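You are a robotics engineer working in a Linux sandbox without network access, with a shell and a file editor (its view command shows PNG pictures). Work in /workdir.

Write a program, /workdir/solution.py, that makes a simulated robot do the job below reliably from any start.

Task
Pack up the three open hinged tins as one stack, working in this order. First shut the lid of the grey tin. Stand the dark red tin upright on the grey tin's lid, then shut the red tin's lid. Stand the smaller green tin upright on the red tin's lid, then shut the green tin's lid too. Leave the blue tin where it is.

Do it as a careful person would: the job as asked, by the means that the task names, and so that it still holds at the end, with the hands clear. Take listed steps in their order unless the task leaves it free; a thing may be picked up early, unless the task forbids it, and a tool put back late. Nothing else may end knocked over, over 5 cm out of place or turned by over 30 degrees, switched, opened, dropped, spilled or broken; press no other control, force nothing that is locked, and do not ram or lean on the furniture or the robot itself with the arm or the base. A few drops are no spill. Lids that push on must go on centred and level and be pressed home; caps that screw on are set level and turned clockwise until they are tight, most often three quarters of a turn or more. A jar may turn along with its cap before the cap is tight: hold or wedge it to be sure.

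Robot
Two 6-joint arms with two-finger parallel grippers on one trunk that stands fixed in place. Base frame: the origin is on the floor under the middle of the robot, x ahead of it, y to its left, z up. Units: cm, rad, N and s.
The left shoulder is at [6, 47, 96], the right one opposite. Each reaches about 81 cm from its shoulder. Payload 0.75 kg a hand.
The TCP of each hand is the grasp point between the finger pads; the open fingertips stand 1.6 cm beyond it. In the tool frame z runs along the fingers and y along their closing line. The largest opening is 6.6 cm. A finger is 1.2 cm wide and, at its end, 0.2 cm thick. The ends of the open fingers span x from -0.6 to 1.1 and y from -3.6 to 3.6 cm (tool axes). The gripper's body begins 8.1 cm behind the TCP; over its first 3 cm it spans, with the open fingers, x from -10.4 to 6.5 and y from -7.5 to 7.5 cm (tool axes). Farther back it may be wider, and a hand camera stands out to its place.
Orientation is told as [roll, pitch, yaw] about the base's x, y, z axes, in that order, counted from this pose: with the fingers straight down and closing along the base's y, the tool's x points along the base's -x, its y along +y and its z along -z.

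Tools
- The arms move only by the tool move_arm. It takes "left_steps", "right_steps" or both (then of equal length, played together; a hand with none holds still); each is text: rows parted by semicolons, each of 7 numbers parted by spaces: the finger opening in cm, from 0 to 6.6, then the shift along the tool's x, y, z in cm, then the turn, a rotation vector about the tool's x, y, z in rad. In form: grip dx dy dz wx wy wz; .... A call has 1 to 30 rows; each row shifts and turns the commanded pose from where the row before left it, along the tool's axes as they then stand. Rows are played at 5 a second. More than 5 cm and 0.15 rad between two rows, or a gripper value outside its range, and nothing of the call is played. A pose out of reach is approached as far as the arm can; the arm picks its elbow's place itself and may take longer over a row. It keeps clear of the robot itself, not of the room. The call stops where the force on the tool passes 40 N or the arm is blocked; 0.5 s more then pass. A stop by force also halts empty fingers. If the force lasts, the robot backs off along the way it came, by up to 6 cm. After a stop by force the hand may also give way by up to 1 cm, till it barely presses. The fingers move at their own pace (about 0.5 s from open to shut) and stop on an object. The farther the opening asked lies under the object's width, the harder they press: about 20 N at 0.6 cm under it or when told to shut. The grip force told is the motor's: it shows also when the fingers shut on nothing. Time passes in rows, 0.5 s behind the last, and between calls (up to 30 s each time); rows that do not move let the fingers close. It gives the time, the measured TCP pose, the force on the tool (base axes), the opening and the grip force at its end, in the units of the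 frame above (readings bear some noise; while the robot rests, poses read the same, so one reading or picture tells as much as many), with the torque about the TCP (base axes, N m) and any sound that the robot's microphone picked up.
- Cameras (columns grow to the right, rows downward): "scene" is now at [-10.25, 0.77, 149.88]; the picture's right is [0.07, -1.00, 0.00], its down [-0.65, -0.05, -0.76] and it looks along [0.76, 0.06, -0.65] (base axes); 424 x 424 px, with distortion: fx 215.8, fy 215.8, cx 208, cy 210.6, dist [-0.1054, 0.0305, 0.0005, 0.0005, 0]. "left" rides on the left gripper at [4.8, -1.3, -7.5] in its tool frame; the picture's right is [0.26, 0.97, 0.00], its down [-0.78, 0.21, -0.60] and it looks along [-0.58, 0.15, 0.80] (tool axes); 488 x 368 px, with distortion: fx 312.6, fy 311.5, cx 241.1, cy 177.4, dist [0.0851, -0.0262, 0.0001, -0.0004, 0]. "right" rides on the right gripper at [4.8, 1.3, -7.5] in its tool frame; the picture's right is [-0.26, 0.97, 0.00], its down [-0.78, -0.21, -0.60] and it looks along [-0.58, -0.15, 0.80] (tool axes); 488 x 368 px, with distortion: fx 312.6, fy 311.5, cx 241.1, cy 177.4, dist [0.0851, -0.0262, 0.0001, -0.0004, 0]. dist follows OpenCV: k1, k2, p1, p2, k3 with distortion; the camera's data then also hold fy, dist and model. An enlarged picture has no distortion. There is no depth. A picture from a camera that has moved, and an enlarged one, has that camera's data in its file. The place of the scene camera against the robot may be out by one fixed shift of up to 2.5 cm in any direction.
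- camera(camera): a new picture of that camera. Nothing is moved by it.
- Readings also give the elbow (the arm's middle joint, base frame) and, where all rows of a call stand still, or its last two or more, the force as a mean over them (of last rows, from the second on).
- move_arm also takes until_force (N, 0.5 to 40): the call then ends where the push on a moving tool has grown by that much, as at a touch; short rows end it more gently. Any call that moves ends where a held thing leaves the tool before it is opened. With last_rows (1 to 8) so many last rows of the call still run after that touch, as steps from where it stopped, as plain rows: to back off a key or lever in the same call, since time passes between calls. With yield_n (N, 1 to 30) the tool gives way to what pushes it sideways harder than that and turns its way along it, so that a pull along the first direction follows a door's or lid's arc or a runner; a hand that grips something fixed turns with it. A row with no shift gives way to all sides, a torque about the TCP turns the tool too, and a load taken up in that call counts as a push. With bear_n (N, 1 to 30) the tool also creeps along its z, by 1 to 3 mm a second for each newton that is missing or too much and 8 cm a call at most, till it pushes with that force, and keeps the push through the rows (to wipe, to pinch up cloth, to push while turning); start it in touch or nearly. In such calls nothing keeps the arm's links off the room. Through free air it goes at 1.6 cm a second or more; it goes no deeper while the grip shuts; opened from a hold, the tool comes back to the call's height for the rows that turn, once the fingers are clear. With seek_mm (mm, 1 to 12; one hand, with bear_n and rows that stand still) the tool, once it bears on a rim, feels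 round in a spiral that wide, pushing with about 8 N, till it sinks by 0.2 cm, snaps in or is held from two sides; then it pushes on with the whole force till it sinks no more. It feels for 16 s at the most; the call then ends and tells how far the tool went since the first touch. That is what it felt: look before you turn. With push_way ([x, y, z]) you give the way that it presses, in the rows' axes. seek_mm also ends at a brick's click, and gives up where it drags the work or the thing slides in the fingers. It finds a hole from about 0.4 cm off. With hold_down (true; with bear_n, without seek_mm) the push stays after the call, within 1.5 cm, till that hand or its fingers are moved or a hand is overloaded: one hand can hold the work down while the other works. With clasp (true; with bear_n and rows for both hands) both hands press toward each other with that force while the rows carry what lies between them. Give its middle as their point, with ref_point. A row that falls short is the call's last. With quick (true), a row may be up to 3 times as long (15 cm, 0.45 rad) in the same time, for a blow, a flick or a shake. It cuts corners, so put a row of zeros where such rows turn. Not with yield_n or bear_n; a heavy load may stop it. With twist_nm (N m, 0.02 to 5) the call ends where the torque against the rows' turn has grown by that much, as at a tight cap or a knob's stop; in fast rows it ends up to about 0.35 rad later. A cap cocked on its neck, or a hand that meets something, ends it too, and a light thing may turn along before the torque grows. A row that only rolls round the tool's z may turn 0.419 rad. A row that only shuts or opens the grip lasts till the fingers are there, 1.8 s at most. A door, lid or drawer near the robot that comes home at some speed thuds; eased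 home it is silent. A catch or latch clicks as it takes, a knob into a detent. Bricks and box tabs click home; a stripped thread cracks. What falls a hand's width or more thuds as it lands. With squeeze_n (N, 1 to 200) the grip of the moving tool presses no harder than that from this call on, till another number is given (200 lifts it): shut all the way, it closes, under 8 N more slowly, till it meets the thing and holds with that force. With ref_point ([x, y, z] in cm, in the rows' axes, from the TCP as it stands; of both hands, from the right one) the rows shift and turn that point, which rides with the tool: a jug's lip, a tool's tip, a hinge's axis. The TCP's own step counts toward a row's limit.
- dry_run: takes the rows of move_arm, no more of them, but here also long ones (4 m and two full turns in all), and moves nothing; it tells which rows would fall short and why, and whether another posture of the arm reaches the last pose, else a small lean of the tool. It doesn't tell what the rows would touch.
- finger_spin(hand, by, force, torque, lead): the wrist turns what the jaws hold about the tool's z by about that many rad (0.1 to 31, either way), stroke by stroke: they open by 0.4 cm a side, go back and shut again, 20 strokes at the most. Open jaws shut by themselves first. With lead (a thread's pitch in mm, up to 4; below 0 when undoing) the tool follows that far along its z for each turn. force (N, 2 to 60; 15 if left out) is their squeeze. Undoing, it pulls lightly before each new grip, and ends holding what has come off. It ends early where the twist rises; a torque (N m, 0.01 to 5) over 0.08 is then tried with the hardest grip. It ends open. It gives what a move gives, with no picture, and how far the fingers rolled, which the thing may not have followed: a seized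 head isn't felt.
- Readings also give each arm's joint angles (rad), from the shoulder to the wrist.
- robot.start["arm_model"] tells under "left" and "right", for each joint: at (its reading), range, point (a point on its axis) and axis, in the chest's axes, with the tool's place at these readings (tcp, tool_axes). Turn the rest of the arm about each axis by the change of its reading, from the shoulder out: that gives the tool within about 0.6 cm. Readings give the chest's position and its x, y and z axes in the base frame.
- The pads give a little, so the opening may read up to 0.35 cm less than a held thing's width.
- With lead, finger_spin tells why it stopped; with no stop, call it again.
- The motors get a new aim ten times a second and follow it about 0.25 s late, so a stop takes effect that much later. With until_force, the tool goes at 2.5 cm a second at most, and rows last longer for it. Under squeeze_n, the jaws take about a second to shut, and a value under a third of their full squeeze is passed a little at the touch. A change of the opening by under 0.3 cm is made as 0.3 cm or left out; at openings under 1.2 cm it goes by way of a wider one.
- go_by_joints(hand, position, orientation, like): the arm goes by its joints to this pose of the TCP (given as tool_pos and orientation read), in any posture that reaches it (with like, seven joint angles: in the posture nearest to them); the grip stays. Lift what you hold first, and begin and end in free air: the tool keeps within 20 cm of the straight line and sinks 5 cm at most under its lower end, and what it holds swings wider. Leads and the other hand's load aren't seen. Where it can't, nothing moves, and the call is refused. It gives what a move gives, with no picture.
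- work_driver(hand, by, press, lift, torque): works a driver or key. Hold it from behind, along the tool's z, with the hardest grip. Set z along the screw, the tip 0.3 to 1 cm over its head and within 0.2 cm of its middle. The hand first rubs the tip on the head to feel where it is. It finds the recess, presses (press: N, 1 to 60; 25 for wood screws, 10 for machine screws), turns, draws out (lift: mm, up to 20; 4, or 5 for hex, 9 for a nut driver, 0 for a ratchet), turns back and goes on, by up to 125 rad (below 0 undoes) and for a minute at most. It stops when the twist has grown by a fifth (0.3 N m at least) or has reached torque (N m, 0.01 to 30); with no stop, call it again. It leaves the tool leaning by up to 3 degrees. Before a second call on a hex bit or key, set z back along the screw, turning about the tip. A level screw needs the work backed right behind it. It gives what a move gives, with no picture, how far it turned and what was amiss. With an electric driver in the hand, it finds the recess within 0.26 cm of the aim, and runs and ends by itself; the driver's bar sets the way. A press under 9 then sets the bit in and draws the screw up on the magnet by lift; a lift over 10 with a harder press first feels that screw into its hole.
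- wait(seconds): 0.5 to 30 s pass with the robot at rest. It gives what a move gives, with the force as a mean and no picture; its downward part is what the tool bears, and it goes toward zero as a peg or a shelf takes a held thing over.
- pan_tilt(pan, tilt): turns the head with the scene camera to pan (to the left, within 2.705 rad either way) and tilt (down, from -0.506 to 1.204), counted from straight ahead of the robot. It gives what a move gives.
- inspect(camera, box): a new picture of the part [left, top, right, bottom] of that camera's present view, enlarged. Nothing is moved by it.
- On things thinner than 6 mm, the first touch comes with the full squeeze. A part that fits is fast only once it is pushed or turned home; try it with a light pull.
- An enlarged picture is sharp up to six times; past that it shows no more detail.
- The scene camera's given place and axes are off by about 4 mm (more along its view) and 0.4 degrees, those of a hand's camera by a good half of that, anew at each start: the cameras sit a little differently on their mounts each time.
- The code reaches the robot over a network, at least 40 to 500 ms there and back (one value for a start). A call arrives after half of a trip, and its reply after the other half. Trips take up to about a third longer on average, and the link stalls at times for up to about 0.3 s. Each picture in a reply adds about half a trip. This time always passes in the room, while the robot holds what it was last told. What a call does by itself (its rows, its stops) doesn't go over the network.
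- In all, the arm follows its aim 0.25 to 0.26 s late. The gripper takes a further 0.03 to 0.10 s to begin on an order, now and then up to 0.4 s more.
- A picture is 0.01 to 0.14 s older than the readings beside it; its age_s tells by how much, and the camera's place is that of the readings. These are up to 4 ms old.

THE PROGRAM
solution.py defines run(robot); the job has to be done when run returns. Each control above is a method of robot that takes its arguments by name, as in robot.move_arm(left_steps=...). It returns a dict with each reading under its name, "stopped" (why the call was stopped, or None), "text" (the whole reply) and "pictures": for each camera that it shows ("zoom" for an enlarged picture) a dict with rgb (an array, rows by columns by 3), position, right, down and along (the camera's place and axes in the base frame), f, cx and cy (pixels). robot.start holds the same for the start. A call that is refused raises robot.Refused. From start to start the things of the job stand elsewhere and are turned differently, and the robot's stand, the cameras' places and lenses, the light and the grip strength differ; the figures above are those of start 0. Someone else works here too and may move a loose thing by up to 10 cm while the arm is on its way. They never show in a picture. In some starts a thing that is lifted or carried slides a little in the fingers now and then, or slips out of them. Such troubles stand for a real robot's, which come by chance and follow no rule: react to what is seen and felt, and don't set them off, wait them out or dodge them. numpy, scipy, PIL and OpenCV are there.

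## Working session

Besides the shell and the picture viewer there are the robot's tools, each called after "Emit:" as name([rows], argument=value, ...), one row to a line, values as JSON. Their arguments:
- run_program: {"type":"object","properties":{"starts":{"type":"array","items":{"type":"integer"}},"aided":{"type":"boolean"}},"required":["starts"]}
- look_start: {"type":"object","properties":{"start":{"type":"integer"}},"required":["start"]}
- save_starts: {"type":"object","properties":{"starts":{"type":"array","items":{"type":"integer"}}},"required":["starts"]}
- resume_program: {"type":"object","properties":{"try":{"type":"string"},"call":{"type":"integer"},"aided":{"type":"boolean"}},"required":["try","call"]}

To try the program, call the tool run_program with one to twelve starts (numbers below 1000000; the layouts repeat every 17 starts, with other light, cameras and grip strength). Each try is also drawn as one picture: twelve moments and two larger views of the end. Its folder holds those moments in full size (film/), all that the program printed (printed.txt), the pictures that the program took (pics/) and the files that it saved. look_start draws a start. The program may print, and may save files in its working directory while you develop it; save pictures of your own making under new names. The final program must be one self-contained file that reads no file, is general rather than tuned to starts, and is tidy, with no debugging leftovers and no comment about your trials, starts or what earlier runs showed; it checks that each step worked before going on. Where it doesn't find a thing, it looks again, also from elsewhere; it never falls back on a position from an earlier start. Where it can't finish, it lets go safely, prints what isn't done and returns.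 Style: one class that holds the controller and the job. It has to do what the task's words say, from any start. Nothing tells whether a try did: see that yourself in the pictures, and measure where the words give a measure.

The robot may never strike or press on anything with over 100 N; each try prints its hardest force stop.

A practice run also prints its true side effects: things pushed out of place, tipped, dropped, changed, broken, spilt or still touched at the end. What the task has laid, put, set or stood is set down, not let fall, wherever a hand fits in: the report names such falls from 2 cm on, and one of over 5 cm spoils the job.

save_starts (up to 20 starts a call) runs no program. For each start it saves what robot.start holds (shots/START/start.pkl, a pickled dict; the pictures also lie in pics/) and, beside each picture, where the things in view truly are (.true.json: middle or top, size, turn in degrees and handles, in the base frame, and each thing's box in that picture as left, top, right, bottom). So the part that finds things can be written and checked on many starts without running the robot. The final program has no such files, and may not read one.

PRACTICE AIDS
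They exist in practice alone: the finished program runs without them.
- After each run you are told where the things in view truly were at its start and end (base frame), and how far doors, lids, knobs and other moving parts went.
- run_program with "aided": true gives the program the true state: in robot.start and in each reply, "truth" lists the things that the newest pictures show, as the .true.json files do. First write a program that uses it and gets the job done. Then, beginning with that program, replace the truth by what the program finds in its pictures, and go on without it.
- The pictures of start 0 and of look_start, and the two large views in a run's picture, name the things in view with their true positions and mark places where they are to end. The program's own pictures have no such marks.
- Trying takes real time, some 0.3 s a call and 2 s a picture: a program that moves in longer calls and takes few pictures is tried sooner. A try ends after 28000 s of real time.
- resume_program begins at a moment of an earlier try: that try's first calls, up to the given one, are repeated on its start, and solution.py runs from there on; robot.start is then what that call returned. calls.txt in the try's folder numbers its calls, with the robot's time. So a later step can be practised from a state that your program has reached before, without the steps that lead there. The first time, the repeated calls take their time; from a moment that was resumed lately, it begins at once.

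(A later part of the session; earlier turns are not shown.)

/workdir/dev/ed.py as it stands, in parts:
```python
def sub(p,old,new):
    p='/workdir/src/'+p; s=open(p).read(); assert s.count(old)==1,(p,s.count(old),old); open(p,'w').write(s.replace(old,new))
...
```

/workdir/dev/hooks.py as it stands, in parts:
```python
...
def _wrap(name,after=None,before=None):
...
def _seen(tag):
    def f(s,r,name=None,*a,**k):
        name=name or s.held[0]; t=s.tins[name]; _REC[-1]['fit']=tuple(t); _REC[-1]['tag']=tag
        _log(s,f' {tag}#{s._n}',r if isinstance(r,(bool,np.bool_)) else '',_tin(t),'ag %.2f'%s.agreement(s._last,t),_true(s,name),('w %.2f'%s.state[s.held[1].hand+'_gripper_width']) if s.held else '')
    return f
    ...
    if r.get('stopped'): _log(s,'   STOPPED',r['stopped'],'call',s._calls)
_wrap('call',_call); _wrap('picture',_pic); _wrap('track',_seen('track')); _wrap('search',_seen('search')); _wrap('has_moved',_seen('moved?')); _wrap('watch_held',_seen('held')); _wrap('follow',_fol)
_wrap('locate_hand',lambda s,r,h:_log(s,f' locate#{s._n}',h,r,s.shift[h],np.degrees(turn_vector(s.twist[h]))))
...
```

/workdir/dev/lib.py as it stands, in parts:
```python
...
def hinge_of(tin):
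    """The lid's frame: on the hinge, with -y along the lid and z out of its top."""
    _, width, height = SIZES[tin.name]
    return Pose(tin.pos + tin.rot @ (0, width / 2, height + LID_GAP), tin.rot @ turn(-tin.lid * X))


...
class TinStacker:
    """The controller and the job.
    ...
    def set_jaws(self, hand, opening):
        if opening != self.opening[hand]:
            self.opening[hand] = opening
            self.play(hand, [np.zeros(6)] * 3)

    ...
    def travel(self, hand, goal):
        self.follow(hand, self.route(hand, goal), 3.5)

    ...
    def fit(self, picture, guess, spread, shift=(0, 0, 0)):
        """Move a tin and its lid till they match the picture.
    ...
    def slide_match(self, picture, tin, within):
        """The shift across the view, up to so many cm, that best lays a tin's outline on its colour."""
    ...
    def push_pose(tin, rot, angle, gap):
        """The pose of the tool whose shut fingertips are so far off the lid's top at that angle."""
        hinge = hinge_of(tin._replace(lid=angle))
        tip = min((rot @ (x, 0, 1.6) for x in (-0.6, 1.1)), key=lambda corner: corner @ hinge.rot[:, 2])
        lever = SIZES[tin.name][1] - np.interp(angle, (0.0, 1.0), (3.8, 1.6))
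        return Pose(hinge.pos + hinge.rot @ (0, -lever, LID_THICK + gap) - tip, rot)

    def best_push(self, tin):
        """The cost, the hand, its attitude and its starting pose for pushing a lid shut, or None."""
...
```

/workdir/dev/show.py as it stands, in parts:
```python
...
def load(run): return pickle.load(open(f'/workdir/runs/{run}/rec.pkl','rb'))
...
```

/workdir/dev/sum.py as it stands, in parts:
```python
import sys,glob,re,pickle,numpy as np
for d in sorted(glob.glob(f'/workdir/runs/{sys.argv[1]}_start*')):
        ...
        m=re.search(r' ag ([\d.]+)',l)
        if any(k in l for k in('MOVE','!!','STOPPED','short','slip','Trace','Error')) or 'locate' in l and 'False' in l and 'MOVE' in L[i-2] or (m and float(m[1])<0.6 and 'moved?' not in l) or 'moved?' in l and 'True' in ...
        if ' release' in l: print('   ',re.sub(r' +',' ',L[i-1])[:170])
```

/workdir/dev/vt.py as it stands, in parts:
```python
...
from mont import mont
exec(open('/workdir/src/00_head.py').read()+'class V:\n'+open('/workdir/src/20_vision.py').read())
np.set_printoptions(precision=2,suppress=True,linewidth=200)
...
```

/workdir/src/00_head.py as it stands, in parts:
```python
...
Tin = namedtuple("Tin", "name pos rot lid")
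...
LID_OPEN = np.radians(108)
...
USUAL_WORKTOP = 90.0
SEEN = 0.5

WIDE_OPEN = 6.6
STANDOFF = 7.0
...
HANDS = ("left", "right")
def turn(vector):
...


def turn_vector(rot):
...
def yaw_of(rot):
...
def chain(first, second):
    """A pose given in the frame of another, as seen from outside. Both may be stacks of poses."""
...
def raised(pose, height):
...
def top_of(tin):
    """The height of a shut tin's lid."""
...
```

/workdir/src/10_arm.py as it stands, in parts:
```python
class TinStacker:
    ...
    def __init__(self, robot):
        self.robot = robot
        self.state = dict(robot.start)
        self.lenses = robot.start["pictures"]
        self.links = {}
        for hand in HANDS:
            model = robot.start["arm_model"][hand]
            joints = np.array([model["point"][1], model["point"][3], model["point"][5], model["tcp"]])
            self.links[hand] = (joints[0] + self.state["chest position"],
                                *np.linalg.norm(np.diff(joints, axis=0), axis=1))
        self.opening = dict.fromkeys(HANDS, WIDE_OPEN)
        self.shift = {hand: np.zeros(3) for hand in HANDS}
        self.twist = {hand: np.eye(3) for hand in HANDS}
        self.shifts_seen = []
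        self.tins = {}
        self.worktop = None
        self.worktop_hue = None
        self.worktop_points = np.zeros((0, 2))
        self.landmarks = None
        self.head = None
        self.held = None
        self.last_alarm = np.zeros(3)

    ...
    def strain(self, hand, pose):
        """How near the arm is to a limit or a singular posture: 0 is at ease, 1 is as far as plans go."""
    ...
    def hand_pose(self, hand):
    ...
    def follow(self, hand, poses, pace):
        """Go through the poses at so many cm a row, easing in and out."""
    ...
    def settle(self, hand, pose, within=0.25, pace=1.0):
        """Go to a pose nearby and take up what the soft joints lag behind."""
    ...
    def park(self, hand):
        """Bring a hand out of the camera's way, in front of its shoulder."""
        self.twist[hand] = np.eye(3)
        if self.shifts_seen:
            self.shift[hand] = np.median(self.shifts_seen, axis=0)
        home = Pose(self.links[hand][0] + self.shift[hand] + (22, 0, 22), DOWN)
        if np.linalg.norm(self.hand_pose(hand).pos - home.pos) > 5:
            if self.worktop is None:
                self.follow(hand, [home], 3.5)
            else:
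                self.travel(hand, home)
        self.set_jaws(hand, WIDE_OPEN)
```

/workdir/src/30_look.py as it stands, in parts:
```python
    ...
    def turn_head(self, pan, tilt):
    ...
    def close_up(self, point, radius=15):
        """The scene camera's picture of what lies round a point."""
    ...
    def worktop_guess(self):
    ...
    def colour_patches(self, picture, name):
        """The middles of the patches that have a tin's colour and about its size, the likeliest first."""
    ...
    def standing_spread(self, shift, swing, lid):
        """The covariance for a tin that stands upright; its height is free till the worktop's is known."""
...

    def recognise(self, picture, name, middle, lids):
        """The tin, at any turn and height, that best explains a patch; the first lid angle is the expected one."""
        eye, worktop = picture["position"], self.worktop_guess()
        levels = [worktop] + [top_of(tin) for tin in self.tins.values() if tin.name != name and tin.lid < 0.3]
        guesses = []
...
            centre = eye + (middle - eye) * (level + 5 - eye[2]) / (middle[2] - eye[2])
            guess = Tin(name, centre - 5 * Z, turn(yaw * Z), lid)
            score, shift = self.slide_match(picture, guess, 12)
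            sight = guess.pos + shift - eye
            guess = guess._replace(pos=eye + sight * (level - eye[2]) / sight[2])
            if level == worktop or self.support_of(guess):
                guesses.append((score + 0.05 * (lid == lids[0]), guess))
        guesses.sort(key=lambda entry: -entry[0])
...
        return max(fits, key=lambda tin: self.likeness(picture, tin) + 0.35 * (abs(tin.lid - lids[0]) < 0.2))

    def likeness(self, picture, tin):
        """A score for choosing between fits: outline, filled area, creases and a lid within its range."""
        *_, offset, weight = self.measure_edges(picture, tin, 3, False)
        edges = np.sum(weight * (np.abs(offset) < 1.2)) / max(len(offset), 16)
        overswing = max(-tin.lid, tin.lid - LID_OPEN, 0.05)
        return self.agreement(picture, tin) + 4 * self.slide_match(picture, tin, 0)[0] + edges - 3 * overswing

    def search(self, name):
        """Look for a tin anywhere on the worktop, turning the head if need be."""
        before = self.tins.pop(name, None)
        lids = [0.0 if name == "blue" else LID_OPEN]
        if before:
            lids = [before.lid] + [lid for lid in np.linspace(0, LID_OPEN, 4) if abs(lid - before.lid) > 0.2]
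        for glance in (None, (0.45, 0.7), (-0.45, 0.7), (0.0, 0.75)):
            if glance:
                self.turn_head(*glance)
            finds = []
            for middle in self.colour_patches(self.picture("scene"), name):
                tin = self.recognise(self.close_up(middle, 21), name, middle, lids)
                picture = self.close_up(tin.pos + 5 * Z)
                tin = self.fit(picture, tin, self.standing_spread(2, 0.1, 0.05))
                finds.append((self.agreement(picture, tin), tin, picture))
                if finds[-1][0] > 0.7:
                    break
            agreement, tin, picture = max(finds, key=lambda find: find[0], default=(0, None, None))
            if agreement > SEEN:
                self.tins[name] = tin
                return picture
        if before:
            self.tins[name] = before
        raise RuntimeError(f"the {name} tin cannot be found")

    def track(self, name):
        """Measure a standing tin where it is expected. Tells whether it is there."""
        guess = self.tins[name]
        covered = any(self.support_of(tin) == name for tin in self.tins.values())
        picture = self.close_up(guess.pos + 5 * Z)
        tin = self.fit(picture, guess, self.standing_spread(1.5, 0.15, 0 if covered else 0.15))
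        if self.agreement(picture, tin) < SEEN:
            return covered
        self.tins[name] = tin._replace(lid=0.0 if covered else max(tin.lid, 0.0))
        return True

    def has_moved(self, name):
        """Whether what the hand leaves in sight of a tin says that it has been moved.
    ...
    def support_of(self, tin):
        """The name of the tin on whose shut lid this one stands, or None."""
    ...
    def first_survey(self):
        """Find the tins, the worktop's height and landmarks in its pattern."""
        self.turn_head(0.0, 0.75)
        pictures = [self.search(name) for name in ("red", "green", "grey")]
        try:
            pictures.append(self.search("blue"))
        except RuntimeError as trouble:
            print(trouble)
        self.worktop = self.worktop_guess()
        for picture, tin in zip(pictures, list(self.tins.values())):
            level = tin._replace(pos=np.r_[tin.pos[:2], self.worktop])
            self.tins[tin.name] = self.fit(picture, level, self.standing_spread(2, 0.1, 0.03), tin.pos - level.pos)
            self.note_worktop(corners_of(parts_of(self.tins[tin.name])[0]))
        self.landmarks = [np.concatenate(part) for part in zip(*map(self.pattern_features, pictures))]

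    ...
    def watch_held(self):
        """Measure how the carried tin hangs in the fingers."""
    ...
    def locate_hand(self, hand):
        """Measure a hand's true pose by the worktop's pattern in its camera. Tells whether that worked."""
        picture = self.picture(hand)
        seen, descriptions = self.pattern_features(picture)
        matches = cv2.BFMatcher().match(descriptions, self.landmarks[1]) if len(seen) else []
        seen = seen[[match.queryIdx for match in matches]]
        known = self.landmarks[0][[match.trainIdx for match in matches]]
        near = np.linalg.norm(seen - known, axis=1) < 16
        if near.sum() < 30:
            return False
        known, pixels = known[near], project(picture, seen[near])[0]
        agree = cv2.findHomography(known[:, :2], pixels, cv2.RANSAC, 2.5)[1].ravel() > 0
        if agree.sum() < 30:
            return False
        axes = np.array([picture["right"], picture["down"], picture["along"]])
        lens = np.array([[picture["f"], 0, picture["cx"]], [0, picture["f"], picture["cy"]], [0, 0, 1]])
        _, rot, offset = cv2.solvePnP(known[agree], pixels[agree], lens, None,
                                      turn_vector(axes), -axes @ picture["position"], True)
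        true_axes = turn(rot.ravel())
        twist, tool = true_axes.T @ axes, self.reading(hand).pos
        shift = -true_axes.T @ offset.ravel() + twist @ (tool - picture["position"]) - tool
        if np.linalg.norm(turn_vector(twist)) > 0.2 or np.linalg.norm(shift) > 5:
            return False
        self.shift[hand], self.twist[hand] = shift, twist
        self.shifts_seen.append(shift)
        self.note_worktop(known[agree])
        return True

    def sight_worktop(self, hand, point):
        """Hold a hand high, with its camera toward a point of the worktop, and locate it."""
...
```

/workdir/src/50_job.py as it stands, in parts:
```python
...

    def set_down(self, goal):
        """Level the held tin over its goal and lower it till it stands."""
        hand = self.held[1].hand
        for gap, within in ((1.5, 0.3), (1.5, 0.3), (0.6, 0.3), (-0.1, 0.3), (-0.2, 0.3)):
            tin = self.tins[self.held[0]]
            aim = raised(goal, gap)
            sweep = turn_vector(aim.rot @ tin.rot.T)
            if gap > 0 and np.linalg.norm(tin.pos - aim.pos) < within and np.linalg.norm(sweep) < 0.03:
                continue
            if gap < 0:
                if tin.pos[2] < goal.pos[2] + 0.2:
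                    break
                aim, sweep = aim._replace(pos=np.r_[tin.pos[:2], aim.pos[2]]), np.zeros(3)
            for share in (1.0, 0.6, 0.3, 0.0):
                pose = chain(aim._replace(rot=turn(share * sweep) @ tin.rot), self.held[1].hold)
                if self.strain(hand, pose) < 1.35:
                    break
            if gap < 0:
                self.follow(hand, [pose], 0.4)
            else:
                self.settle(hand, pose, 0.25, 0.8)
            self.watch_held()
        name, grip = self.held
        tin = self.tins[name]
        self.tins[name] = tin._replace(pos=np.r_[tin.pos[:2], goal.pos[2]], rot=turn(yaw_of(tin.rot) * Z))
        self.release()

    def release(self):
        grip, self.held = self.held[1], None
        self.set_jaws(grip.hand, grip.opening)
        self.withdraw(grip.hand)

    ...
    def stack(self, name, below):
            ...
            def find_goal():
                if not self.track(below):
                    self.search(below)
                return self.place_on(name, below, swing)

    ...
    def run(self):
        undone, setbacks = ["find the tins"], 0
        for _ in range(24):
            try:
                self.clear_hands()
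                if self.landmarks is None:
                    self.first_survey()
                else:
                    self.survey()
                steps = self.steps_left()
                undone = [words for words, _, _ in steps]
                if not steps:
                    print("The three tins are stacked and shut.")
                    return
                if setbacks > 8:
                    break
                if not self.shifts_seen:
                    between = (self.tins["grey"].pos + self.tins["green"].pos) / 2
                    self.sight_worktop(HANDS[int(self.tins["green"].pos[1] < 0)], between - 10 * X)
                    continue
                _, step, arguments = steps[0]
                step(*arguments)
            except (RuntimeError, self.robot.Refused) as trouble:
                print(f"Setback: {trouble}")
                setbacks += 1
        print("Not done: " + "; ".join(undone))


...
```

```bash
cd /workdir/dev; python3 - <<'E'
from ed import *
sub('10_arm.py','self.shifts_seen = []','self.shifts_seen = {hand: [] for hand in HANDS}')
sub('10_arm.py','''        if self.shifts_seen:
            self.shift[hand] = np.median(self.shifts_seen, axis=0)
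''','''        shifts = self.shifts_seen[hand] or self.shifts_seen[HANDS[hand == "left"]]
        if shifts:
            self.shift[hand] = np.median(shifts, axis=0)
''')
sub('30_look.py','self.shifts_seen.append(shift)','self.shifts_seen[hand].append(shift)')
between('30_look.py','    def recognise(','    def likeness','''    def recognise(self, picture, name, middle, lids, levels):
        """The tin that best explains a patch, at any turn; the first of the lid angles is the expected one."""
        eye, guesses = picture["position"], []
        for level, lid, yaw in itertools.product(levels, lids, np.radians(range(0, 360, 15))):
            centre = eye + (middle - eye) * (level + 5 - eye[2]) / (middle[2] - eye[2])
            guess = Tin(name, centre - 5 * Z, turn(yaw * Z), lid)
            if lid < 0.3 and name in self.tins and guess.rot[:, 0] @ self.tins[name].rot[:, 0] < 0:
                continue
            score, shift = self.slide_match(picture, guess, 12)
            sight = guess.pos + shift - eye
            guess = guess._replace(pos=eye + sight * (level - eye[2]) / sight[2])
            if level == levels[0] or self.support_of(guess):
                guesses.append((score + 0.05 * (lid == lids[0]), guess))
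        guesses.sort(key=lambda entry: -entry[0])
        fits = [self.fit(picture, guess, self.standing_spread(4, 0.3, 0.1)) for _, guess in guesses[:10]]
        return max(fits, key=lambda tin: self.likeness(picture, tin) + 0.35 * (abs(tin.lid - lids[0]) < 0.2))

''')
between('30_look.py','    def search(','    def track(','''    def search(self, name):
        """With the hands parked, look for a tin anywhere on the worktop, turning the head if need be."""
        lids = [0.0 if name == "blue" else LID_OPEN]
        if name in self.tins:
            lids = [self.tins[name].lid]
            lids += [lid for lid in np.linspace(0, LID_OPEN, 4) if abs(lid - lids[0]) > 0.2]
        levels = [self.worktop_guess()]
        levels += [top_of(tin) for tin in self.tins.values() if tin.name != name and tin.lid < 0.3]
        for glance in (None, (0.45, 0.7), (-0.45, 0.7), AHEAD):
            if glance:
                self.turn_head(*glance)
            finds = []
            for middle in self.colour_patches(self.picture("scene"), name):
                tin = self.recognise(self.close_up(middle, 21), name, middle, lids, levels)
                picture = self.close_up(tin.pos + 5 * Z)
                tin = self.fit(picture, tin, self.standing_spread(2, 0.1, 0.05))
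                finds.append((self.agreement(picture, tin), tin, picture))
                if finds[-1][0] > 0.7:
                    break
            agreement, tin, picture = max(finds, key=lambda find: find[0], default=(0, None, None))
            if agreement > SEEN:
                self.tins[name] = tin
                return picture
        raise RuntimeError(f"the {name} tin cannot be found")

    def find_again(self, name):
        """Find a tin that has been moved a little way, at the same height, with a hand in view."""
        before = self.tins[name]
        middle = before.pos + 5 * Z
        picture = self.close_up(middle, 21)
        tin = self.recognise(picture, name, middle, [before.lid], [before.pos[2]])
        if self.agreement(picture, tin) < 0.7:
            raise RuntimeError(f"the {name} tin has moved")
        self.tins[name] = tin._replace(lid=before.lid)

''')
sub('00_head.py','SEEN = 0.5\n','SEEN = 0.5\nAHEAD = (0.0, 0.75)\n')
sub('30_look.py','self.turn_head(0.0, 0.75)','self.turn_head(*AHEAD)')
sub('50_job.py','''                if not self.track(below):
                    self.search(below)
''','''                if self.has_moved(below):
                    self.find_again(below)
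''')
between('50_job.py','    def set_down(','    def release(','''    def set_down(self, goal):
        """Level the held tin over its goal, lower it till it stands and let go."""
        name, hand, aim = self.held[0], self.held[1].hand, raised(goal, 1.6)
        for looks_left in (2, 1, 0):
            tin = self.tins[name]
            sweep = turn_vector(aim.rot @ tin.rot.T)
            for share in (1.0, 0.6, 0.3, 0.0):
                pose = chain(aim._replace(rot=turn(share * sweep) @ tin.rot), self.held[1].hold)
                if self.strain(hand, pose) < 1.35:
                    break
            if not looks_left or (np.linalg.norm(tin.pos - aim.pos) < 0.4 and np.linalg.norm(sweep) < 0.03):
                break
            self.settle(hand, pose, 0.3, 0.8)
            self.watch_held()
        self.touch_down(hand, raised(pose, -1.6))
        tin = self.watch_held()
        self.tins[name] = tin._replace(pos=np.r_[tin.pos[:2], goal.pos[2]], rot=turn(yaw_of(tin.rot) * Z))
        self.release()

    def touch_down(self, hand, pose):
        """Sink in small steps toward a pose till the hand no longer follows, then take the push back."""
        step, heights = 0.5, [self.hand_pose(hand).pos[2] - pose.pos[2]]
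        while len(heights) < 12 and heights[-1] > -1.5:
            self.follow(hand, [raised(pose, heights[-1] - step)], step)
            heights.append(self.hand_pose(hand).pos[2] - pose.pos[2])
            span = 2 if heights[-1] < 1.0 else 5
            if len(heights) > span and heights[-1 - span] - heights[-1] < 0.3:
                return self.follow(hand, [raised(self.hand_pose(hand), 2 * step)], 2 * step)

''')
sub('50_job.py','''                if not self.shifts_seen:
                    between = (self.tins["grey"].pos + self.tins["green"].pos) / 2
                    self.sight_worktop(HANDS[int(self.tins["green"].pos[1] < 0)], between - 10 * X)
                    continue
''','''                unsighted = [hand for hand in HANDS if not self.shifts_seen[hand]]
                if unsighted:
                    self.sight_worktop(unsighted[0], (self.tins["grey"].pos + self.tins["green"].pos) / 2 - 10 * X)
                    continue
''')
E
cd ..; ./build.sh dev; python3 - <<'E'
s=open('/workdir/dev/hooks.py').read()
s=s.replace("_wrap('has_moved',","_wrap('find_again',_seen('again')); _wrap('has_moved',")
open('/workdir/dev/hooks.py','w').write(s)
s=open('/workdir/dev/sum.py').read()
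s=s.replace("and 'moved?' not in l)","and 'moved?' not in l and 'blue' not in l)").replace("('search' in l and i>6)","('search' in l and i>6) or 'again' in l")
s=s.replace("print('   ',re.sub(r' +',' ',L[i-1])[:170])","print('     rel',re.sub(r' +',' ',L[i-1]).split('TRUE')[-1][:170])").replace("print(l[:170])","print(re.sub(r'\\[ ?-?[\\d.]+ [^]]*\\] z',' z',l)[:150] if 'MOVE' in l else l[:150])")
open('/workdir/dev/sum.py','w').write(s)
E
./build.sh dev
```

```text
1171 solution.py
1171 solution.py
```

Emit:
run_program(starts=[3,4,5,6,7,8], aided=true)

```text
start 3: the program ran to its end; ended at 223 s after 196 calls; force stops 0; side effects: none; picture: runs/009_start3/film.png
truly, at the start (base frame, cm): pocket change tin lid middle [41.7, 10.0, 101.4], turned to 108.0 degrees (shut 0.0, open 108.0); mending tin middle [46.0, 28.0, 94.2], turned 90.0 degrees; mending tin lid middle [39.7, 28.0, 101.4], turned to 108.0 degrees (shut 0.0, open 108.0); plant label tin middle [49.5, -10.8, 94.7], turned 14.0 degrees; plant label tin lid middle [48.2, -5.3, 101.9], turned to 108.0 degrees (shut 0.0, open 108.0); thread spool middle [47.3, 23.1, 93.6], turned 97.0 degrees; thread spool middle [47.3, 27.4, 93.6], turned 83.0 degrees; pocket change tin middle [48.0, 10.0, 94.2], turned 90.0 degrees; brass token middle [49.9, 13.2, 92.0], turned 86.0 degrees; brass token middle [49.8, 9.1, 92.0], turned 93.0 degrees
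truly, at the end (base frame, cm): pocket change tin lid middle [48.2, 10.0, 97.3], turned to -0.0 degrees (shut 0.0, open 108.0); mending tin middle [48.2, 10.4, 100.5], turned 90.0 degrees; mending tin lid middle [48.4, 10.4, 103.6], turned to -0.0 degrees (shut 0.0, open 108.0); plant label tin middle [48.5, 10.7, 107.3], turned 91.0 degrees; plant label tin lid middle [48.7, 10.7, 110.9], turned to -0.0 degrees (shut 0.0, open 108.0)
truly, parts that move: pocket change tin lid turns from 0 (shut) to 108 (open) degrees: 108 at the start, -0 to 108 on the way, -0 at the end; mending tin lid turns from 0 (shut) to 108 (open) degrees: 108 at the start, -0 to 108 on the way, -0 at the end; plant label tin lid turns from 0 (shut) to 108 (open) degrees: 108 at the start, -0 to 108 on the way, -0 at the end; flower bulb tin lid turns from 0 (shut) to 108 (open) degrees: -0 at the start, -0 to -0 on the way, -0 at the end; food box cabinet drawer slides from 0 (shut) to 392 (open) mm: 0 at the start, 0 to 0 on the way, 0 at the end; pan cabinet drawer slides from 0 (shut) to 392 (open) mm: 0 at the start, 0 to 0 on the way, 0 at the end
The three tins are stacked and shut.

start 4: the program ran to its end; ended at 247 s after 200 calls; force stops 0; side effects: none; picture: runs/009_start4/film.png
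truly, at the start (base frame, cm): pocket change tin lid middle [40.1, 5.0, 101.4], turned to 108.0 degrees (shut 0.0, open 108.0); mending tin middle [44.4, 23.0, 94.2], turned 90.0 degrees; mending tin lid middle [38.1, 23.0, 101.4], turned to 108.0 degrees (shut 0.0, open 108.0); plant label tin middle [51.7, -18.8, 94.7], turned -172.0 degrees; plant label tin lid middle [52.5, -24.4, 101.9], turned to 108.0 degrees (shut 0.0, open 108.0); thread spool middle [45.7, 18.1, 93.6], turned 97.0 degrees; plant label middle [52.1, -20.5, 92.0], turned -172.0 degrees; plant label middle [51.8, -18.5, 92.0], turned -172.0 degrees
truly, at the end (base frame, cm): pocket change tin lid middle [46.6, 5.0, 97.3], turned to -0.0 degrees (shut 0.0, open 108.0); mending tin middle [46.7, 5.1, 100.5], turned 91.0 degrees; mending tin lid middle [46.9, 5.1, 103.6], turned to -0.0 degrees (shut 0.0, open 108.0); plant label tin middle [46.8, 4.8, 107.3], turned 88.0 degrees; plant label tin lid middle [47.0, 4.8, 110.9], turned to -0.0 degrees (shut 0.0, open 108.0)
truly, parts that move: pocket change tin lid turns from 0 (shut) to 108 (open) degrees: 108 at the start, -0 to 108 on the way, -0 at the end; mending tin lid turns from 0 (shut) to 108 (open) degrees: 108 at the start, -0 to 108 on the way, -0 at the end; plant label tin lid turns from 0 (shut) to 108 (open) degrees: 108 at the start, -0 to 108 on the way, -0 at the end; flower bulb tin lid turns from 0 (shut) to 108 (open) degrees: -0 at the start, -0 to -0 on the way, -0 at the end; food box cabinet drawer slides from 0 (shut) to 392 (open) mm: 0 at the start, 0 to 0 on the way, 0 at the end; pan cabinet drawer slides from 0 (shut) to 392 (open) mm: 0 at the start, 0 to 0 on the way, 0 at the end
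The three tins are stacked and shut.

start 5: the program ran to its end; ended at 258 s after 211 calls; force stops 0; side effects: none; picture: runs/009_start5/film.png
truly, at the start (base frame, cm): pocket change tin lid middle [32.1, 5.0, 101.4], turned to 108.0 degrees (shut 0.0, open 108.0); mending tin middle [36.4, 23.0, 94.2], turned 90.0 degrees; mending tin lid middle [30.1, 23.0, 101.4], turned to 108.0 degrees (shut 0.0, open 108.0); plant label tin middle [40.3, -14.2, 94.7], turned -10.0 degrees; plant label tin lid middle [41.3, -8.7, 101.9], turned to 108.0 degrees (shut 0.0, open 108.0); thread spool middle [37.7, 22.4, 93.6], turned 83.0 degrees; thread spool middle [37.7, 18.1, 93.6], turned 97.0 degrees; plant label middle [39.8, -16.4, 92.0], turned -10.0 degrees; plant label middle [40.1, -14.5, 92.0], turned -9.0 degrees; plant label middle [40.4, -12.5, 92.0], turned -10.0 degrees; pan cabinet drawer middle [48.5, 39.0, 77.0], slid to 0.0 (shut 0.0, open 39.2)
truly, at the end (base frame, cm): pocket change tin lid middle [38.7, 5.0, 97.3], turned to -0.0 degrees (shut 0.0, open 108.0); mending tin middle [38.1, 5.4, 100.5], turned 92.0 degrees; mending tin lid middle [38.3, 5.4, 103.6], turned to -0.0 degrees (shut 0.0, open 108.0); plant label tin middle [40.9, 5.4, 107.3], turned 84.0 degrees; plant label tin lid middle [41.1, 5.4, 110.9], turned to -0.0 degrees (shut 0.0, open 108.0)
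truly, parts that move: pocket change tin lid turns from 0 (shut) to 108 (open) degrees: 108 at the start, 0 to 108 on the way, -0 at the end; mending tin lid turns from 0 (shut) to 108 (open) degrees: 108 at the start, -0 to 108 on the way, -0 at the end; plant label tin lid turns from 0 (shut) to 108 (open) degrees: 108 at the start, -0 to 108 on the way, -0 at the end; pan cabinet drawer slides from 0 (shut) to 392 (open) mm: 0 at the start, 0 to 0 on the way, 0 at the end; flower bulb tin lid turns from 0 (shut) to 108 (open) degrees: -0 at the start, -0 to -0 on the way, -0 at the end; food box cabinet drawer slides from 0 (shut) to 392 (open) mm: 0 at the start, 0 to 0 on the way, 0 at the end
The three tins are stacked and shut.

start 6: the program ran to its end; ended at 230 s after 196 calls; force stops 0; side effects: none; picture: runs/009_start6/film.png
truly, at the start (base frame, cm): pocket change tin lid middle [42.9, 10.0, 101.4], turned to 108.0 degrees (shut 0.0, open 108.0); mending tin middle [47.2, 28.0, 94.2], turned 90.0 degrees; mending tin lid middle [40.9, 28.0, 101.4], turned to 108.0 degrees (shut 0.0, open 108.0); plant label tin middle [54.7, -18.3, 94.7], turned 113.0 degrees; plant label tin lid middle [49.5, -20.5, 101.9], turned to 108.0 degrees (shut 0.0, open 108.0); thread spool middle [48.5, 23.1, 93.6], turned 97.0 degrees
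truly, at the end (base frame, cm): pocket change tin lid middle [49.4, 10.0, 97.3], turned to -0.0 degrees (shut 0.0, open 108.0); mending tin middle [49.0, 10.2, 100.5], turned 91.0 degrees; mending tin lid middle [49.2, 10.2, 103.6], turned to -0.0 degrees (shut 0.0, open 108.0); plant label tin middle [54.7, -18.3, 94.7], turned 113.0 degrees; plant label tin lid middle [49.5, -20.5, 101.9], turned to 108.0 degrees (shut 0.0, open 108.0)
truly, parts that move: pocket change tin lid turns from 0 (shut) to 108 (open) degrees: 108 at the start, -0 to 108 on the way, -0 at the end; mending tin lid turns from 0 (shut) to 108 (open) degrees: 108 at the start, -0 to 108 on the way, -0 at the end; plant label tin lid turns from 0 (shut) to 108 (open) degrees: 108 at the start, 108 to 108 on the way, 108 at the end; flower bulb tin lid turns from 0 (shut) to 108 (open) degrees: -0 at the start, -0 to -0 on the way, -0 at the end; food box cabinet drawer slides from 0 (shut) to 392 (open) mm: 0 at the start, 0 to 0 on the way, 0 at the end; pan cabinet drawer slides from 0 (shut) to 392 (open) mm: 0 at the start, 0 to 0 on the way, 0 at the end
Setback: no hand can bring the green tin to the red one
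Setback: no hand can bring the green tin to the red one
Setback: no hand can bring the green tin to the red one
Setback: no hand can bring the green tin to the red one
Setback: no hand can bring the green tin to the red one
Setback: no hand can bring the green tin to the red one
Setback: no hand can bring the green tin to the red one
Setback: no hand can bring the green tin to the red one
Setback: no hand can bring the green tin to the red one
Not done: stand the green tin on the red one; shut the green tin

start 7: the program ran to its end; ended at 276 s after 197 calls; force stops 0; side effects: none; picture: runs/009_start7/film.png
truly, at the start (base frame, cm): pocket change tin lid middle [46.7, 17.2, 101.4], turned to 108.0 degrees (shut 0.0, open 108.0); mending tin middle [51.0, 35.2, 94.2], turned 90.0 degrees; mending tin lid middle [44.7, 35.2, 101.4], turned to 108.0 degrees (shut 0.0, open 108.0); plant label tin middle [37.0, -0.3, 94.7], turned 174.0 degrees; plant label tin lid middle [36.4, -5.9, 101.9], turned to 108.0 degrees (shut 0.0, open 108.0); plant label middle [37.4, 2.0, 92.0], turned 174.0 degrees; thread spool middle [52.3, 30.3, 93.6], turned 97.0 degrees; pocket change tin middle [53.0, 17.2, 94.2], turned 90.0 degrees; plant label middle [37.2, 0.0, 92.0], turned 175.0 degrees; thread spool middle [52.3, 34.6, 93.6], turned 83.0 degrees; plant label middle [37.0, -2.0, 92.0], turned 174.0 degrees
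truly, at the end (base frame, cm): pocket change tin lid middle [53.2, 17.2, 97.3], turned to -0.0 degrees (shut 0.0, open 108.0); mending tin middle [52.8, 17.3, 100.5], turned 90.0 degrees; mending tin lid middle [53.0, 17.3, 103.6], turned to -0.0 degrees (shut 0.0, open 108.0); plant label tin middle [52.8, 17.5, 107.3], turned 91.0 degrees; plant label tin lid middle [53.1, 17.5, 110.9], turned to -0.0 degrees (shut 0.0, open 108.0); plant label middle [53.2, 17.3, 104.6], turned 92.0 degrees; thread spool middle [54.1, 16.7, 99.9], turned 83.0 degrees
truly, parts that move: pocket change tin lid turns from 0 (shut) to 108 (open) degrees: 108 at the start, -0 to 108 on the way, -0 at the end; mending tin lid turns from 0 (shut) to 108 (open) degrees: 108 at the start, -0 to 108 on the way, -0 at the end; plant label tin lid turns from 0 (shut) to 108 (open) degrees: 108 at the start, -0 to 108 on the way, -0 at the end; flower bulb tin lid turns from 0 (shut) to 108 (open) degrees: -0 at the start, -0 to -0 on the way, -0 at the end; pan cabinet drawer slides from 0 (shut) to 392 (open) mm: 0 at the start, 0 to 0 on the way, 0 at the end; food box cabinet drawer slides from 0 (shut) to 392 (open) mm: 0 at the start, 0 to 0 on the way, 0 at the end
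The three tins are stacked and shut.

start 8: the program ran to its end; ended at 232 s after 200 calls; force stops 0; side effects: none; picture: runs/009_start8/film.png
truly, at the start (base frame, cm): pocket change tin lid middle [46.7, 15.0, 101.4], turned to 108.0 degrees (shut 0.0, open 108.0); mending tin middle [51.0, 33.0, 94.2], turned 90.0 degrees; mending tin lid middle [44.7, 33.0, 101.4], turned to 108.0 degrees (shut 0.0, open 108.0); plant label tin middle [50.3, -5.0, 94.7], turned 19.0 degrees; plant label tin lid middle [48.5, 0.3, 101.9], turned to 108.0 degrees (shut 0.0, open 108.0); thread spool middle [52.3, 28.1, 93.6], turned 97.0 degrees; thread spool middle [52.3, 32.4, 93.6], turned 83.0 degrees; pocket change tin middle [53.0, 15.0, 94.2], turned 90.0 degrees
truly, at the end (base frame, cm): pocket change tin lid middle [53.1, 15.0, 97.3], turned to -0.0 degrees (shut 0.0, open 108.0); mending tin middle [52.4, 15.0, 100.5], turned 89.0 degrees; mending tin lid middle [52.6, 15.0, 103.6], turned to -0.0 degrees (shut 0.0, open 108.0); plant label tin middle [53.5, 15.1, 107.3], turned 91.0 degrees; plant label tin lid middle [53.7, 15.1, 110.9], turned to -0.0 degrees (shut 0.0, open 108.0)
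truly, parts that move: pocket change tin lid turns from 0 (shut) to 108 (open) degrees: 108 at the start, -0 to 108 on the way, -0 at the end; mending tin lid turns from 0 (shut) to 108 (open) degrees: 108 at the start, -0 to 108 on the way, -0 at the end; plant label tin lid turns from 0 (shut) to 108 (open) degrees: 108 at the start, -0 to 108 on the way, -0 at the end; food box cabinet drawer slides from 0 (shut) to 392 (open) mm: 0 at the start, 0 to 0 on the way, 0 at the end; flower bulb tin lid turns from 0 (shut) to 108 (open) degrees: -0 at the start, -0 to -0 on the way, -0 at the end; pan cabinet drawer slides from 0 (shut) to 392 (open) mm: 0 at the start, 0 to 0 on the way, 0 at the end
The three tins are stacked and shut.
```

```bash
cd /workdir && python3 dev/sum.py 009 | awk '!s[substr($0,8)]++' | grep -v "!!" | cut -c1-120; echo; awk '/MOVE green/{n++} n==2' runs/009_start5/log.txt | tail -42 | sed 's/  */ /g' | cut -c1-150 | grep -v blue; python3 -c "
import pickle; print(pickle.load(open('runs/009_start6/hull.pkl','rb')).round().tolist())"; grep -m2 stopovers runs/009_start6/log.txt
```

```text
== 009_start3 maxF 23 maxstr 1.07
 44.5 MOVE red left  z [-0.5 -0.26 -0.82] x [-0.87 0.15 0.48] 6.0
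     rel  [48.2, 10.4] foot 97.85 yaw 90.0 tilt 1 lid 108.0 w 0.66
 109.5 MOVE green right  z [ 0.5 0. -0.87] x [-0.87 -0. -0.5 ] 4.4
     rel  [40.8, -11.3] foot 91.45 yaw 90.0 tilt 0 lid 108.0 w 0.24
 154.0 MOVE green left  z [-0.77 -0.19 -0.61] x [-0.64 0.23 0.73] 6.0
     rel  [48.4, 10.7] foot 104.05 yaw 90.0 tilt 1 lid 108.0 w 0.66
== 009_start4 maxF 26 maxstr 0.76
 48.8 MOVE red left  z [-0.64 -0.23 -0.73] x [-0.77 0.2 0.61] 6.0
     rel  [46.7, 5.1] foot 97.75 yaw 91.0 tilt 1 lid 108.0 w 0.66
 120.9 MOVE green right  z [-0.34 -0.29 -0.9 ] x [ 0.94 -0.1 -0.33] 6.0
     rel  [44.5, -18.5] foot 91.55 yaw 120.0 tilt 2 lid 105.5 w 0.66
 164.6 MOVE green right  z [ 0.94 -0.09 -0.33] x [0.34 0.24 0.91] 6.0
     rel  [47.1, 5.0] foot 104.55 yaw 90.0 tilt 1 lid 108.0 w 0.66
== 009_start5 maxF 25 maxstr 0.76
 49.4 MOVE red left  z [-0.5 -0.26 -0.83] x [ 0.87 -0.15 -0.48] 6.0
     rel  [38.6, 5.2] foot 98.85 yaw 90.0 tilt 0 lid 108.0 w 0.64
 125.0 MOVE green right  z [ 0.17 0. -0.98] x [-0.98 -0. -0.17] 4.4
     rel  [38.8, -17.4] foot 91.45 yaw 32.0 tilt 0 lid 107.9 w 0.22
 171.7 MOVE green right  z [ 0.87 -0.15 -0.48] x [-0.5 -0.26 -0.83] 6.0
     rel  [38.6, 5.3] foot 104.05 yaw 91.0 tilt 1 lid 108.0 w 0.64
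== 009_start6 maxF 26 maxstr 0.87
     rel  [49.1, 10.2] foot 97.75 yaw 91.0 tilt 0 lid 108.0 w 0.65
== 009_start7 maxF 26 maxstr 0.77
 3.7 search#13 grey [52.99 16.8 92.47] yaw 89.9 tilt 0.0 lid 107.9 ag 0.00 lid 108.0 
 21.2 track#20 True grey [53.04 16.82 92.39] yaw 89.6 tilt 0.0 lid 107.8 ag 0.58 lid 108.0 
 30.8 track#25 True grey [53.04 16.82 92.39] yaw 89.6 tilt 0.0 lid 107.8 ag 0.58 lid 108.0 
 59.9 MOVE red left  z [-0.5 -0.27 -0.82] x [-0.87 0.16 0.48] 6.0
     rel  [52.8, 17.4] foot 98.15 yaw 90.0 tilt 1 lid 108.0 w 0.66
 110.5 track#46 True grey [53.07 16.83 92.39] yaw 89.8 tilt 0.0 lid 0.0 ag 0.52 lid -0.0 
 138.1 track#52 True grey [53.07 16.83 92.39] yaw 89.8 tilt 0.0 lid 0.0 ag 0.41 lid -0.0 
 138.1 MOVE green right  z [-0.34 -0.29 -0.89] x [-0.94 0.11 0.33] 6.0
     rel  [37.6, -1.6] foot 91.45 yaw 151.0 tilt 1 lid 108.0 w 0.66
 187.0 track#63 True grey [53.07 16.83 92.39] yaw 89.8 tilt 0.0 lid 0.0 ag 0.48 lid -0.0 
 187.0 MOVE green left  z [-0.87 -0.15 -0.48] x [ 0.5 -0.26 -0.83] 6.0
 194.2 locate#65 left False [ 0.02 -0.35 1.03] [0. 0. 0.]
 208.0 held#68 green [37.49 -2.23 94.93] yaw 151.0 tilt 0.2 lid 107.2 ag 0.00 TRUE [37.5, -2.2] foot 93.85 yaw 151.0 til
     rel  [52.8, 17.5] foot 104.25 yaw 91.0 tilt 1 lid 108.0 w 0.66
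== 009_start8 maxF 29 maxstr 1.03
     rel  [52.4, 15.0] foot 98.15 yaw 90.0 tilt 1 lid 108.0 w 0.64
 120.9 MOVE green right  z [ 0.64 0. -0.77] x [-0.77 -0. -0.64] 4.4
     rel  [46.6, -4.2] foot 91.45 yaw 90.0 tilt 0 lid 107.9 w 0.22
 195.9 held#74 green [ 51.57 13.46 104.84] yaw 90.0 tilt 1.0 lid 108.4 ag 0.51 TRUE [52.4, 15.1] foot 104.15 yaw 90.0 ti
     rel  [52.4, 15.1] foot 104.15 yaw 90.0 tilt 1 lid 108.0 w 0.64

 204.2 mv r [ 32.14 4.1 117.69] err [ 0.12 0.03 -0.72] 0.9 F 10 str 0.19
 204.2 held#71 green [ 37.46 5.02 105.73] yaw 92.2 tilt 0.2 lid 108.0 ag 0.93 TRUE [38.6, 5.4] foot 104.25 yaw 92.0 tilt 0 lid 108.0 w 0.64
 205.4 mv r [ 32.27 4.22 117.62] err [-0.06 -0.12 0.4 ] 0.7 F 11 str 0.24
 206.3 mv r [ 32.27 4.22 117.62] err [ 0.02 -0.18 0.53] 0.6 F 10 str 0.25
 207.2 mv r [ 32.27 4.22 117.62] err [-0.18 -0.11 0.69] 0.7 F 5 str 0.26
 207.2 held#72 green [ 37.33 5.03 107.06] yaw 92.7 tilt 0.4 lid 108.2 ag 0.84 TRUE [38.5, 5.4] foot 105.55 yaw 92.0 tilt 0 lid 108.0 w 0.64
 208.8 mv r [ 32.31 4.25 117.81] err [-0.19 -0.15 0.57] 0.5 F 1 str 0.26
 210.2 mv r [ 32.31 4.25 117.88] err [ 0.07 -0.2 0.49] 0.6 F 4 str 0.26
 211.5 mv r [ 32.31 4.25 117.87] err [-0.05 -0.02 0.36] 0.7 F 4 str 0.25
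 212.8 mv r [ 32.31 4.25 117.73] err [-0.01 0.01 0.05] 0.1 F 3 str 0.25
 214.1 mv r [ 32.31 4.25 117.28] err [ 0.01 0.01 -0.27] 0.4 F 7 str 0.21
 215.4 mv r [ 32.31 4.25 116.51] err [0.13 0.16 0.15] 0.3 F 19 str 0.21
 216.8 mv r [ 32.31 4.25 116.16] err [-0.09 0.12 0.46] 1.0 F 19 str 0.27
 218.1 mv r [ 32.31 4.25 116.12] err [-0.12 0.1 0.49] 1.0 F 21 str 0.28
 219.4 mv r [ 32.2 4.35 117.61] err [-0.1 -0.27 -0.91] 1.4 F 18 str 0.17
 219.4 held#73 green [ 37.57 4.92 105.51] yaw 91.5 tilt 1.0 lid 108.2 ag 0.92 TRUE [38.6, 5.3] foot 104.05 yaw 91.0 tilt 1 lid 108.0 w 0.64
 219.4 release TRUE [38.6, 5.3] foot 104.05 yaw 91.0 tilt 1 lid 108.0
 222.9 mv r [ 32.18 4.02 120.14] err [ 0.03 0.1 -0.18] 0.2 F 23 str 0.45
 224.5 mv r [ 31.03 0.1 122.03] err [ 0.36 0.92 -1.35] 1.5 F 21 str 0.24
 229.4 mv r [ 27.08 -49.06 119.22] err [ 0.22 -0.9 0.04] 2.5 F 13 str 0.76
 230.7 track#74 True green [ 38.17 4.98 104.78] yaw 91.2 tilt 0.0 lid 107.5 ag 0.94 TRUE [38.6, 5.3] foot 104.05 yaw 91.0 tilt 0 lid 107.4 
 230.7 track#75 True red [37.46 5.08 98.51] yaw 92.6 tilt 0.0 lid 0.0 ag 1.00 TRUE [38.1, 5.4] foot 97.75 yaw 92.0 tilt 0 lid -0.0 
 230.7 track#76 True grey [37.79 4.54 92.24] yaw 89.7 tilt 0.0 lid 0.0 ag 0.96 lid -0.0 
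 230.7 SHUT green call 194
 235.8 mv l [ 24.52 7.25 122.17] err [-0.57 0.51 -0.16] 1.2 F 15 str 0.00
 235.8 locate#78 left True [-2.09 -0.85 1.53] [ 1.03 0.07 -2.3 ]
 235.8 moved?#79 False green [ 38.17 4.98 104.78] yaw 91.2 tilt 0.0 lid 107.5 ag 0.94 TRUE [38.6, 5.3] foot 104.05 yaw 91.0 tilt 0 lid 107.4 
 238.3 jaws l 0.0 0.0 25.6
 240.2 mv l [ 27.36 5.61 116.88] err [-0.11 -0.21 0.52] 0.6 F 8 str 0.00
 241.0 mv l [ 27.36 5.61 116.88] err [ 0.15 -0.07 -0.05] 0.1 F 8 str 0.00
 243.9 mv l [ 36.86 5.3 118.54] err [-0.18 -0.08 -0.62] 0.6 F 19 str 0.00
 245.6 mv l [ 37.94 5.32 116.16] err [0.16 0.04 0.67] 0.3 F 9 str 0.00
 247.7 ~ heard: thud
 247.7 mv l [ 37.93 5.32 114.5 ] err [ 0.3 0.12 -0.08] 0.6 F 12 str 0.00
 249.1 mv l [ 37.78 5.32 113.97] err [ 0.11 -0.13 0.42] 1.0 F 20 str 0.00
 251.0 mv l [ 35.65 6.55 120.59] err [ 0.17 -0.25 -2.43] 2.9 F 9 str 0.00
 254.7 mv l [ 26.06 46.24 119.6 ] err [0.15 0.15 0.3 ] 2.2 F 14 str 0.75
 256.4 track#80 True green [ 40.56 5.09 104.79] yaw 84.2 tilt 0.0 lid 1.1 ag 1.00 TRUE [40.9, 5.4] foot 104.05 yaw 84.0 tilt 0 lid -0.0 
 256.4 track#81 True red [37.5 5.08 98.52] yaw 92.6 tilt 0.0 lid 0.0 ag 1.00 TRUE [38.1, 5.4] foot 97.75 yaw 92.0 tilt 0 lid -0.0 
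 256.4 track#82 True grey [37.77 4.61 92.24] yaw 90.0 tilt 0.0 lid 0.0 ag 0.96 lid -0.0 
[[94.0, 0.0], [87.0, 55.0], [87.0, 56.0], [83.0, 59.0], [78.0, 58.0], [50.0, 47.0], [48.0, 45.0], [46.0, 44.0], [45.0, 42.0], [44.0, 36.0], [43.0, 25.0], [44.0, 10.0], [44.0, -25.0], [45.0, -29.0], [47.0, -31.0], [52.0, -33.0], [64.0, -36.0], [83.0, -37.0], [90.0, -32.0], [93.0, -28.0], [94.0, -16.0]]
 113.1  stopovers 0 [] 0.4s
 126.1  stopovers 0 [] 0.4s
```

```bash
cd /workdir && awk '/MOVE red/{n++} n==1' runs/009_start5/log.txt | awk '/ release/{exit} {print}' | tail -13 | sed 's/  */ /g' | cut -c1-130; python3 dev/show.py 009_start6 0 009_start7 20 52 68 009_start8 74 009_start5 79
```

```text
 76.5 mv l [ 30.95 5.03 111.83] err [ 0.06 -0.28 -0.72] 0.6 F 14 str 0.00
 77.5 mv l [ 30.95 5.03 111.83] err [ 0.04 -0.17 -0.85] 0.8 F 19 str 0.00
 77.5 held#38 red [37.48 4.71 99.23] yaw 91.2 tilt 1.2 lid 107.9 ag 0.89 TRUE [38.7, 5.1] foot 98.15 yaw 90.0 tilt 1 lid 108.0 w 0
 78.7 mv l [ 31.05 4.94 111.71] err [-0.06 0.03 -0.53] 0.8 F 10 str 0.00
 79.6 mv l [ 31.05 4.94 111.71] err [-0.13 0.05 -0.11] 0.3 F 11 str 0.00
 79.6 held#39 red [38.03 4.67 99.99] yaw 88.8 tilt 1.2 lid 107.7 ag 1.00 TRUE [38.8, 5.0] foot 98.95 yaw 89.0 tilt 1 lid 108.0 w 0
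 81.3 mv l [ 30.86 4.97 111.1 ] err [-0.02 0.03 0.66] 0.7 F 21 str 0.00
 82.5 mv l [ 30.86 4.97 111.26] err [-0.01 0.1 0.26] 0.4 F 6 str 0.00
 83.8 mv l [ 30.86 4.97 111.02] err [-0. 0.03 0.46] 0.7 F 14 str 0.00
 85.1 mv l [ 30.86 4.97 110.98] err [-0.16 0.07 0.36] 0.4 F 15 str 0.00
 86.4 mv l [ 30.86 4.97 110.84] err [0.06 0.03 0.59] 0.8 F 7 str 0.00
 87.7 mv l [ 30.92 5. 112.43] err [-0.09 0.17 -0.76] 0.7 F 18 str 0.00
 87.7 held#40 red [ 37.61 4.77 100.01] yaw 90.0 tilt 0.2 lid 107.6 ag 1.00 TRUE [38.6, 5.2] foot 98.85 yaw 90.0 tilt 0 lid 108.0 w
```

View /workdir/pics/s.png

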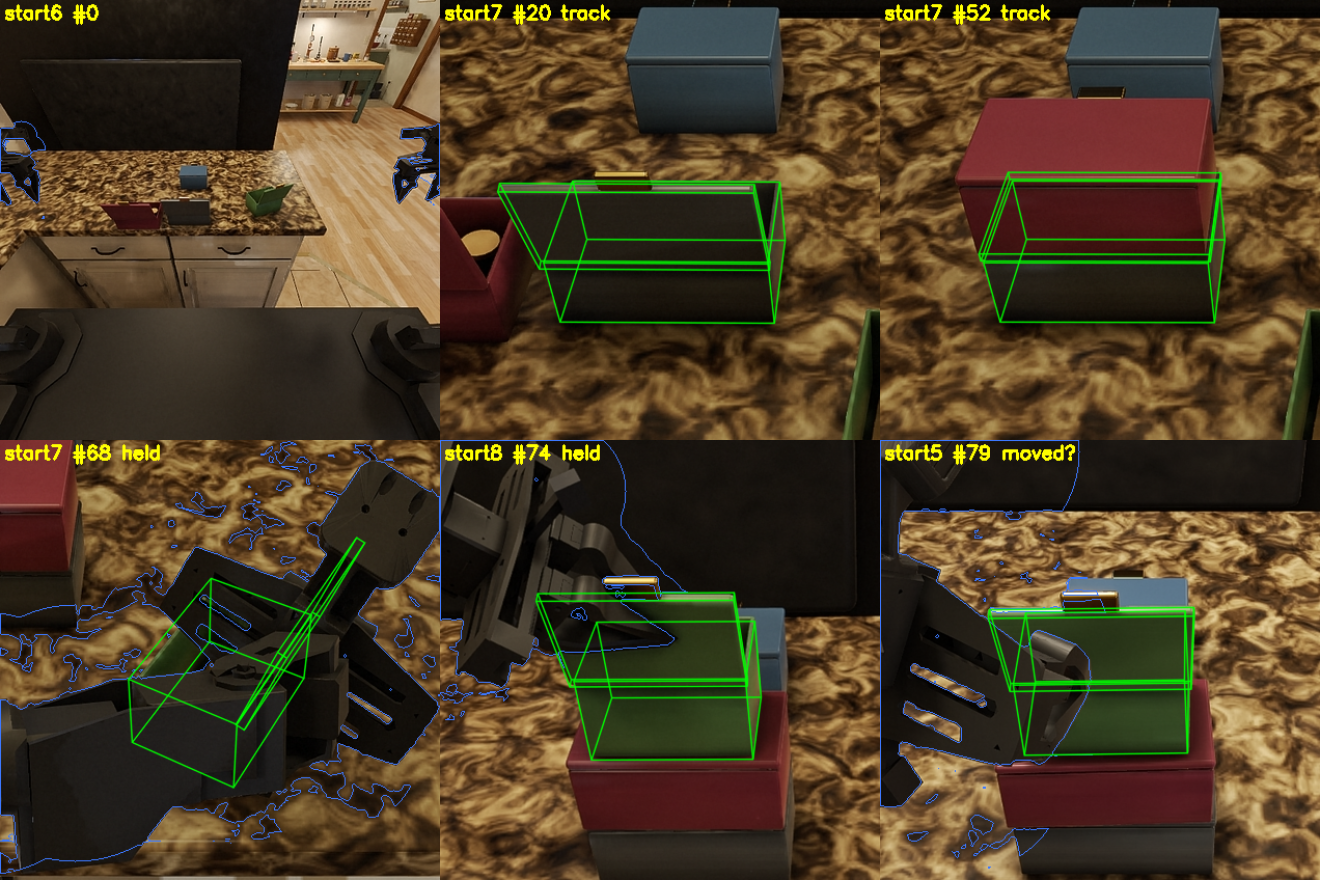

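```bash
cd /workdir && sed -n '190,197p' runs/009_start5/calls.txt | cut -c1-100; cat > dev/exp_push.py <<'E'

def run(robot):
    st=pickle.load(open('/workdir/shots/5/start.pkl','rb'))
    robot.start={**st,**{k:v for k,v in robot.start.items() if k!='pictures'}}
    s=TinStacker(robot); rec=pickle.load(open('/workdir/runs/009_start5/rec.pkl','rb'))[78]
    s.tins={n:Tin(*t) for n,t in rec['tins'].items()}; s.worktop=rec['worktop']; s.turn_head(*AHEAD)
    s.shift['left']=np.array(SHIFT); s.twist['left']=turn(np.radians([1.03,0.07,-2.3]))
    tin=s.tins['green']; _,hand,start,end=s.best_push(tin); s.travel(hand,start); s.set_jaws(hand,0.0)
    def pp(a,gap):
        p=s.push_pose(tin,start.rot,a,gap); return p._replace(pos=p.pos-EXTRA*hinge_of(tin._replace(lid=a)).rot[:,1])
    s.settle(hand,pp(tin.lid,3.0),0.5,1.5); o=[]; prev=tin.lid
    for a in np.radians([100,88,76,64,52,40,28,14,0]):
        s.follow(hand,[pp(b,0.1) for b in np.linspace(prev,a,3)[1:]],PACE); prev=a
        s.close_up(tin.pos+5*Z); d={t['name']:t for t in s.state['truth']}
        o.append(f"{np.degrees(a):.0f}: {d['plant label tin lid']['now']:.0f} {d['plant label tin lid']['pivot'][:2]}")
    print(' | '.join(o)); pickle.dump(_REC,open('rec.pkl','wb'))
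SHIFT=[-2.09,-0.85,1.53]; EXTRA=0; PACE=1.0
E
cat dev/lib.py dev/hooks.py dev/exp_push.py > solution.py
```

```text
190 230.7 s move_arm
191 230.9 s inspect
192 231.2 s inspect
193 231.5 s inspect
194 231.8 s inspect
195 235.8 s move_arm
196 235.9 s inspect
197 236.5 s inspect
```

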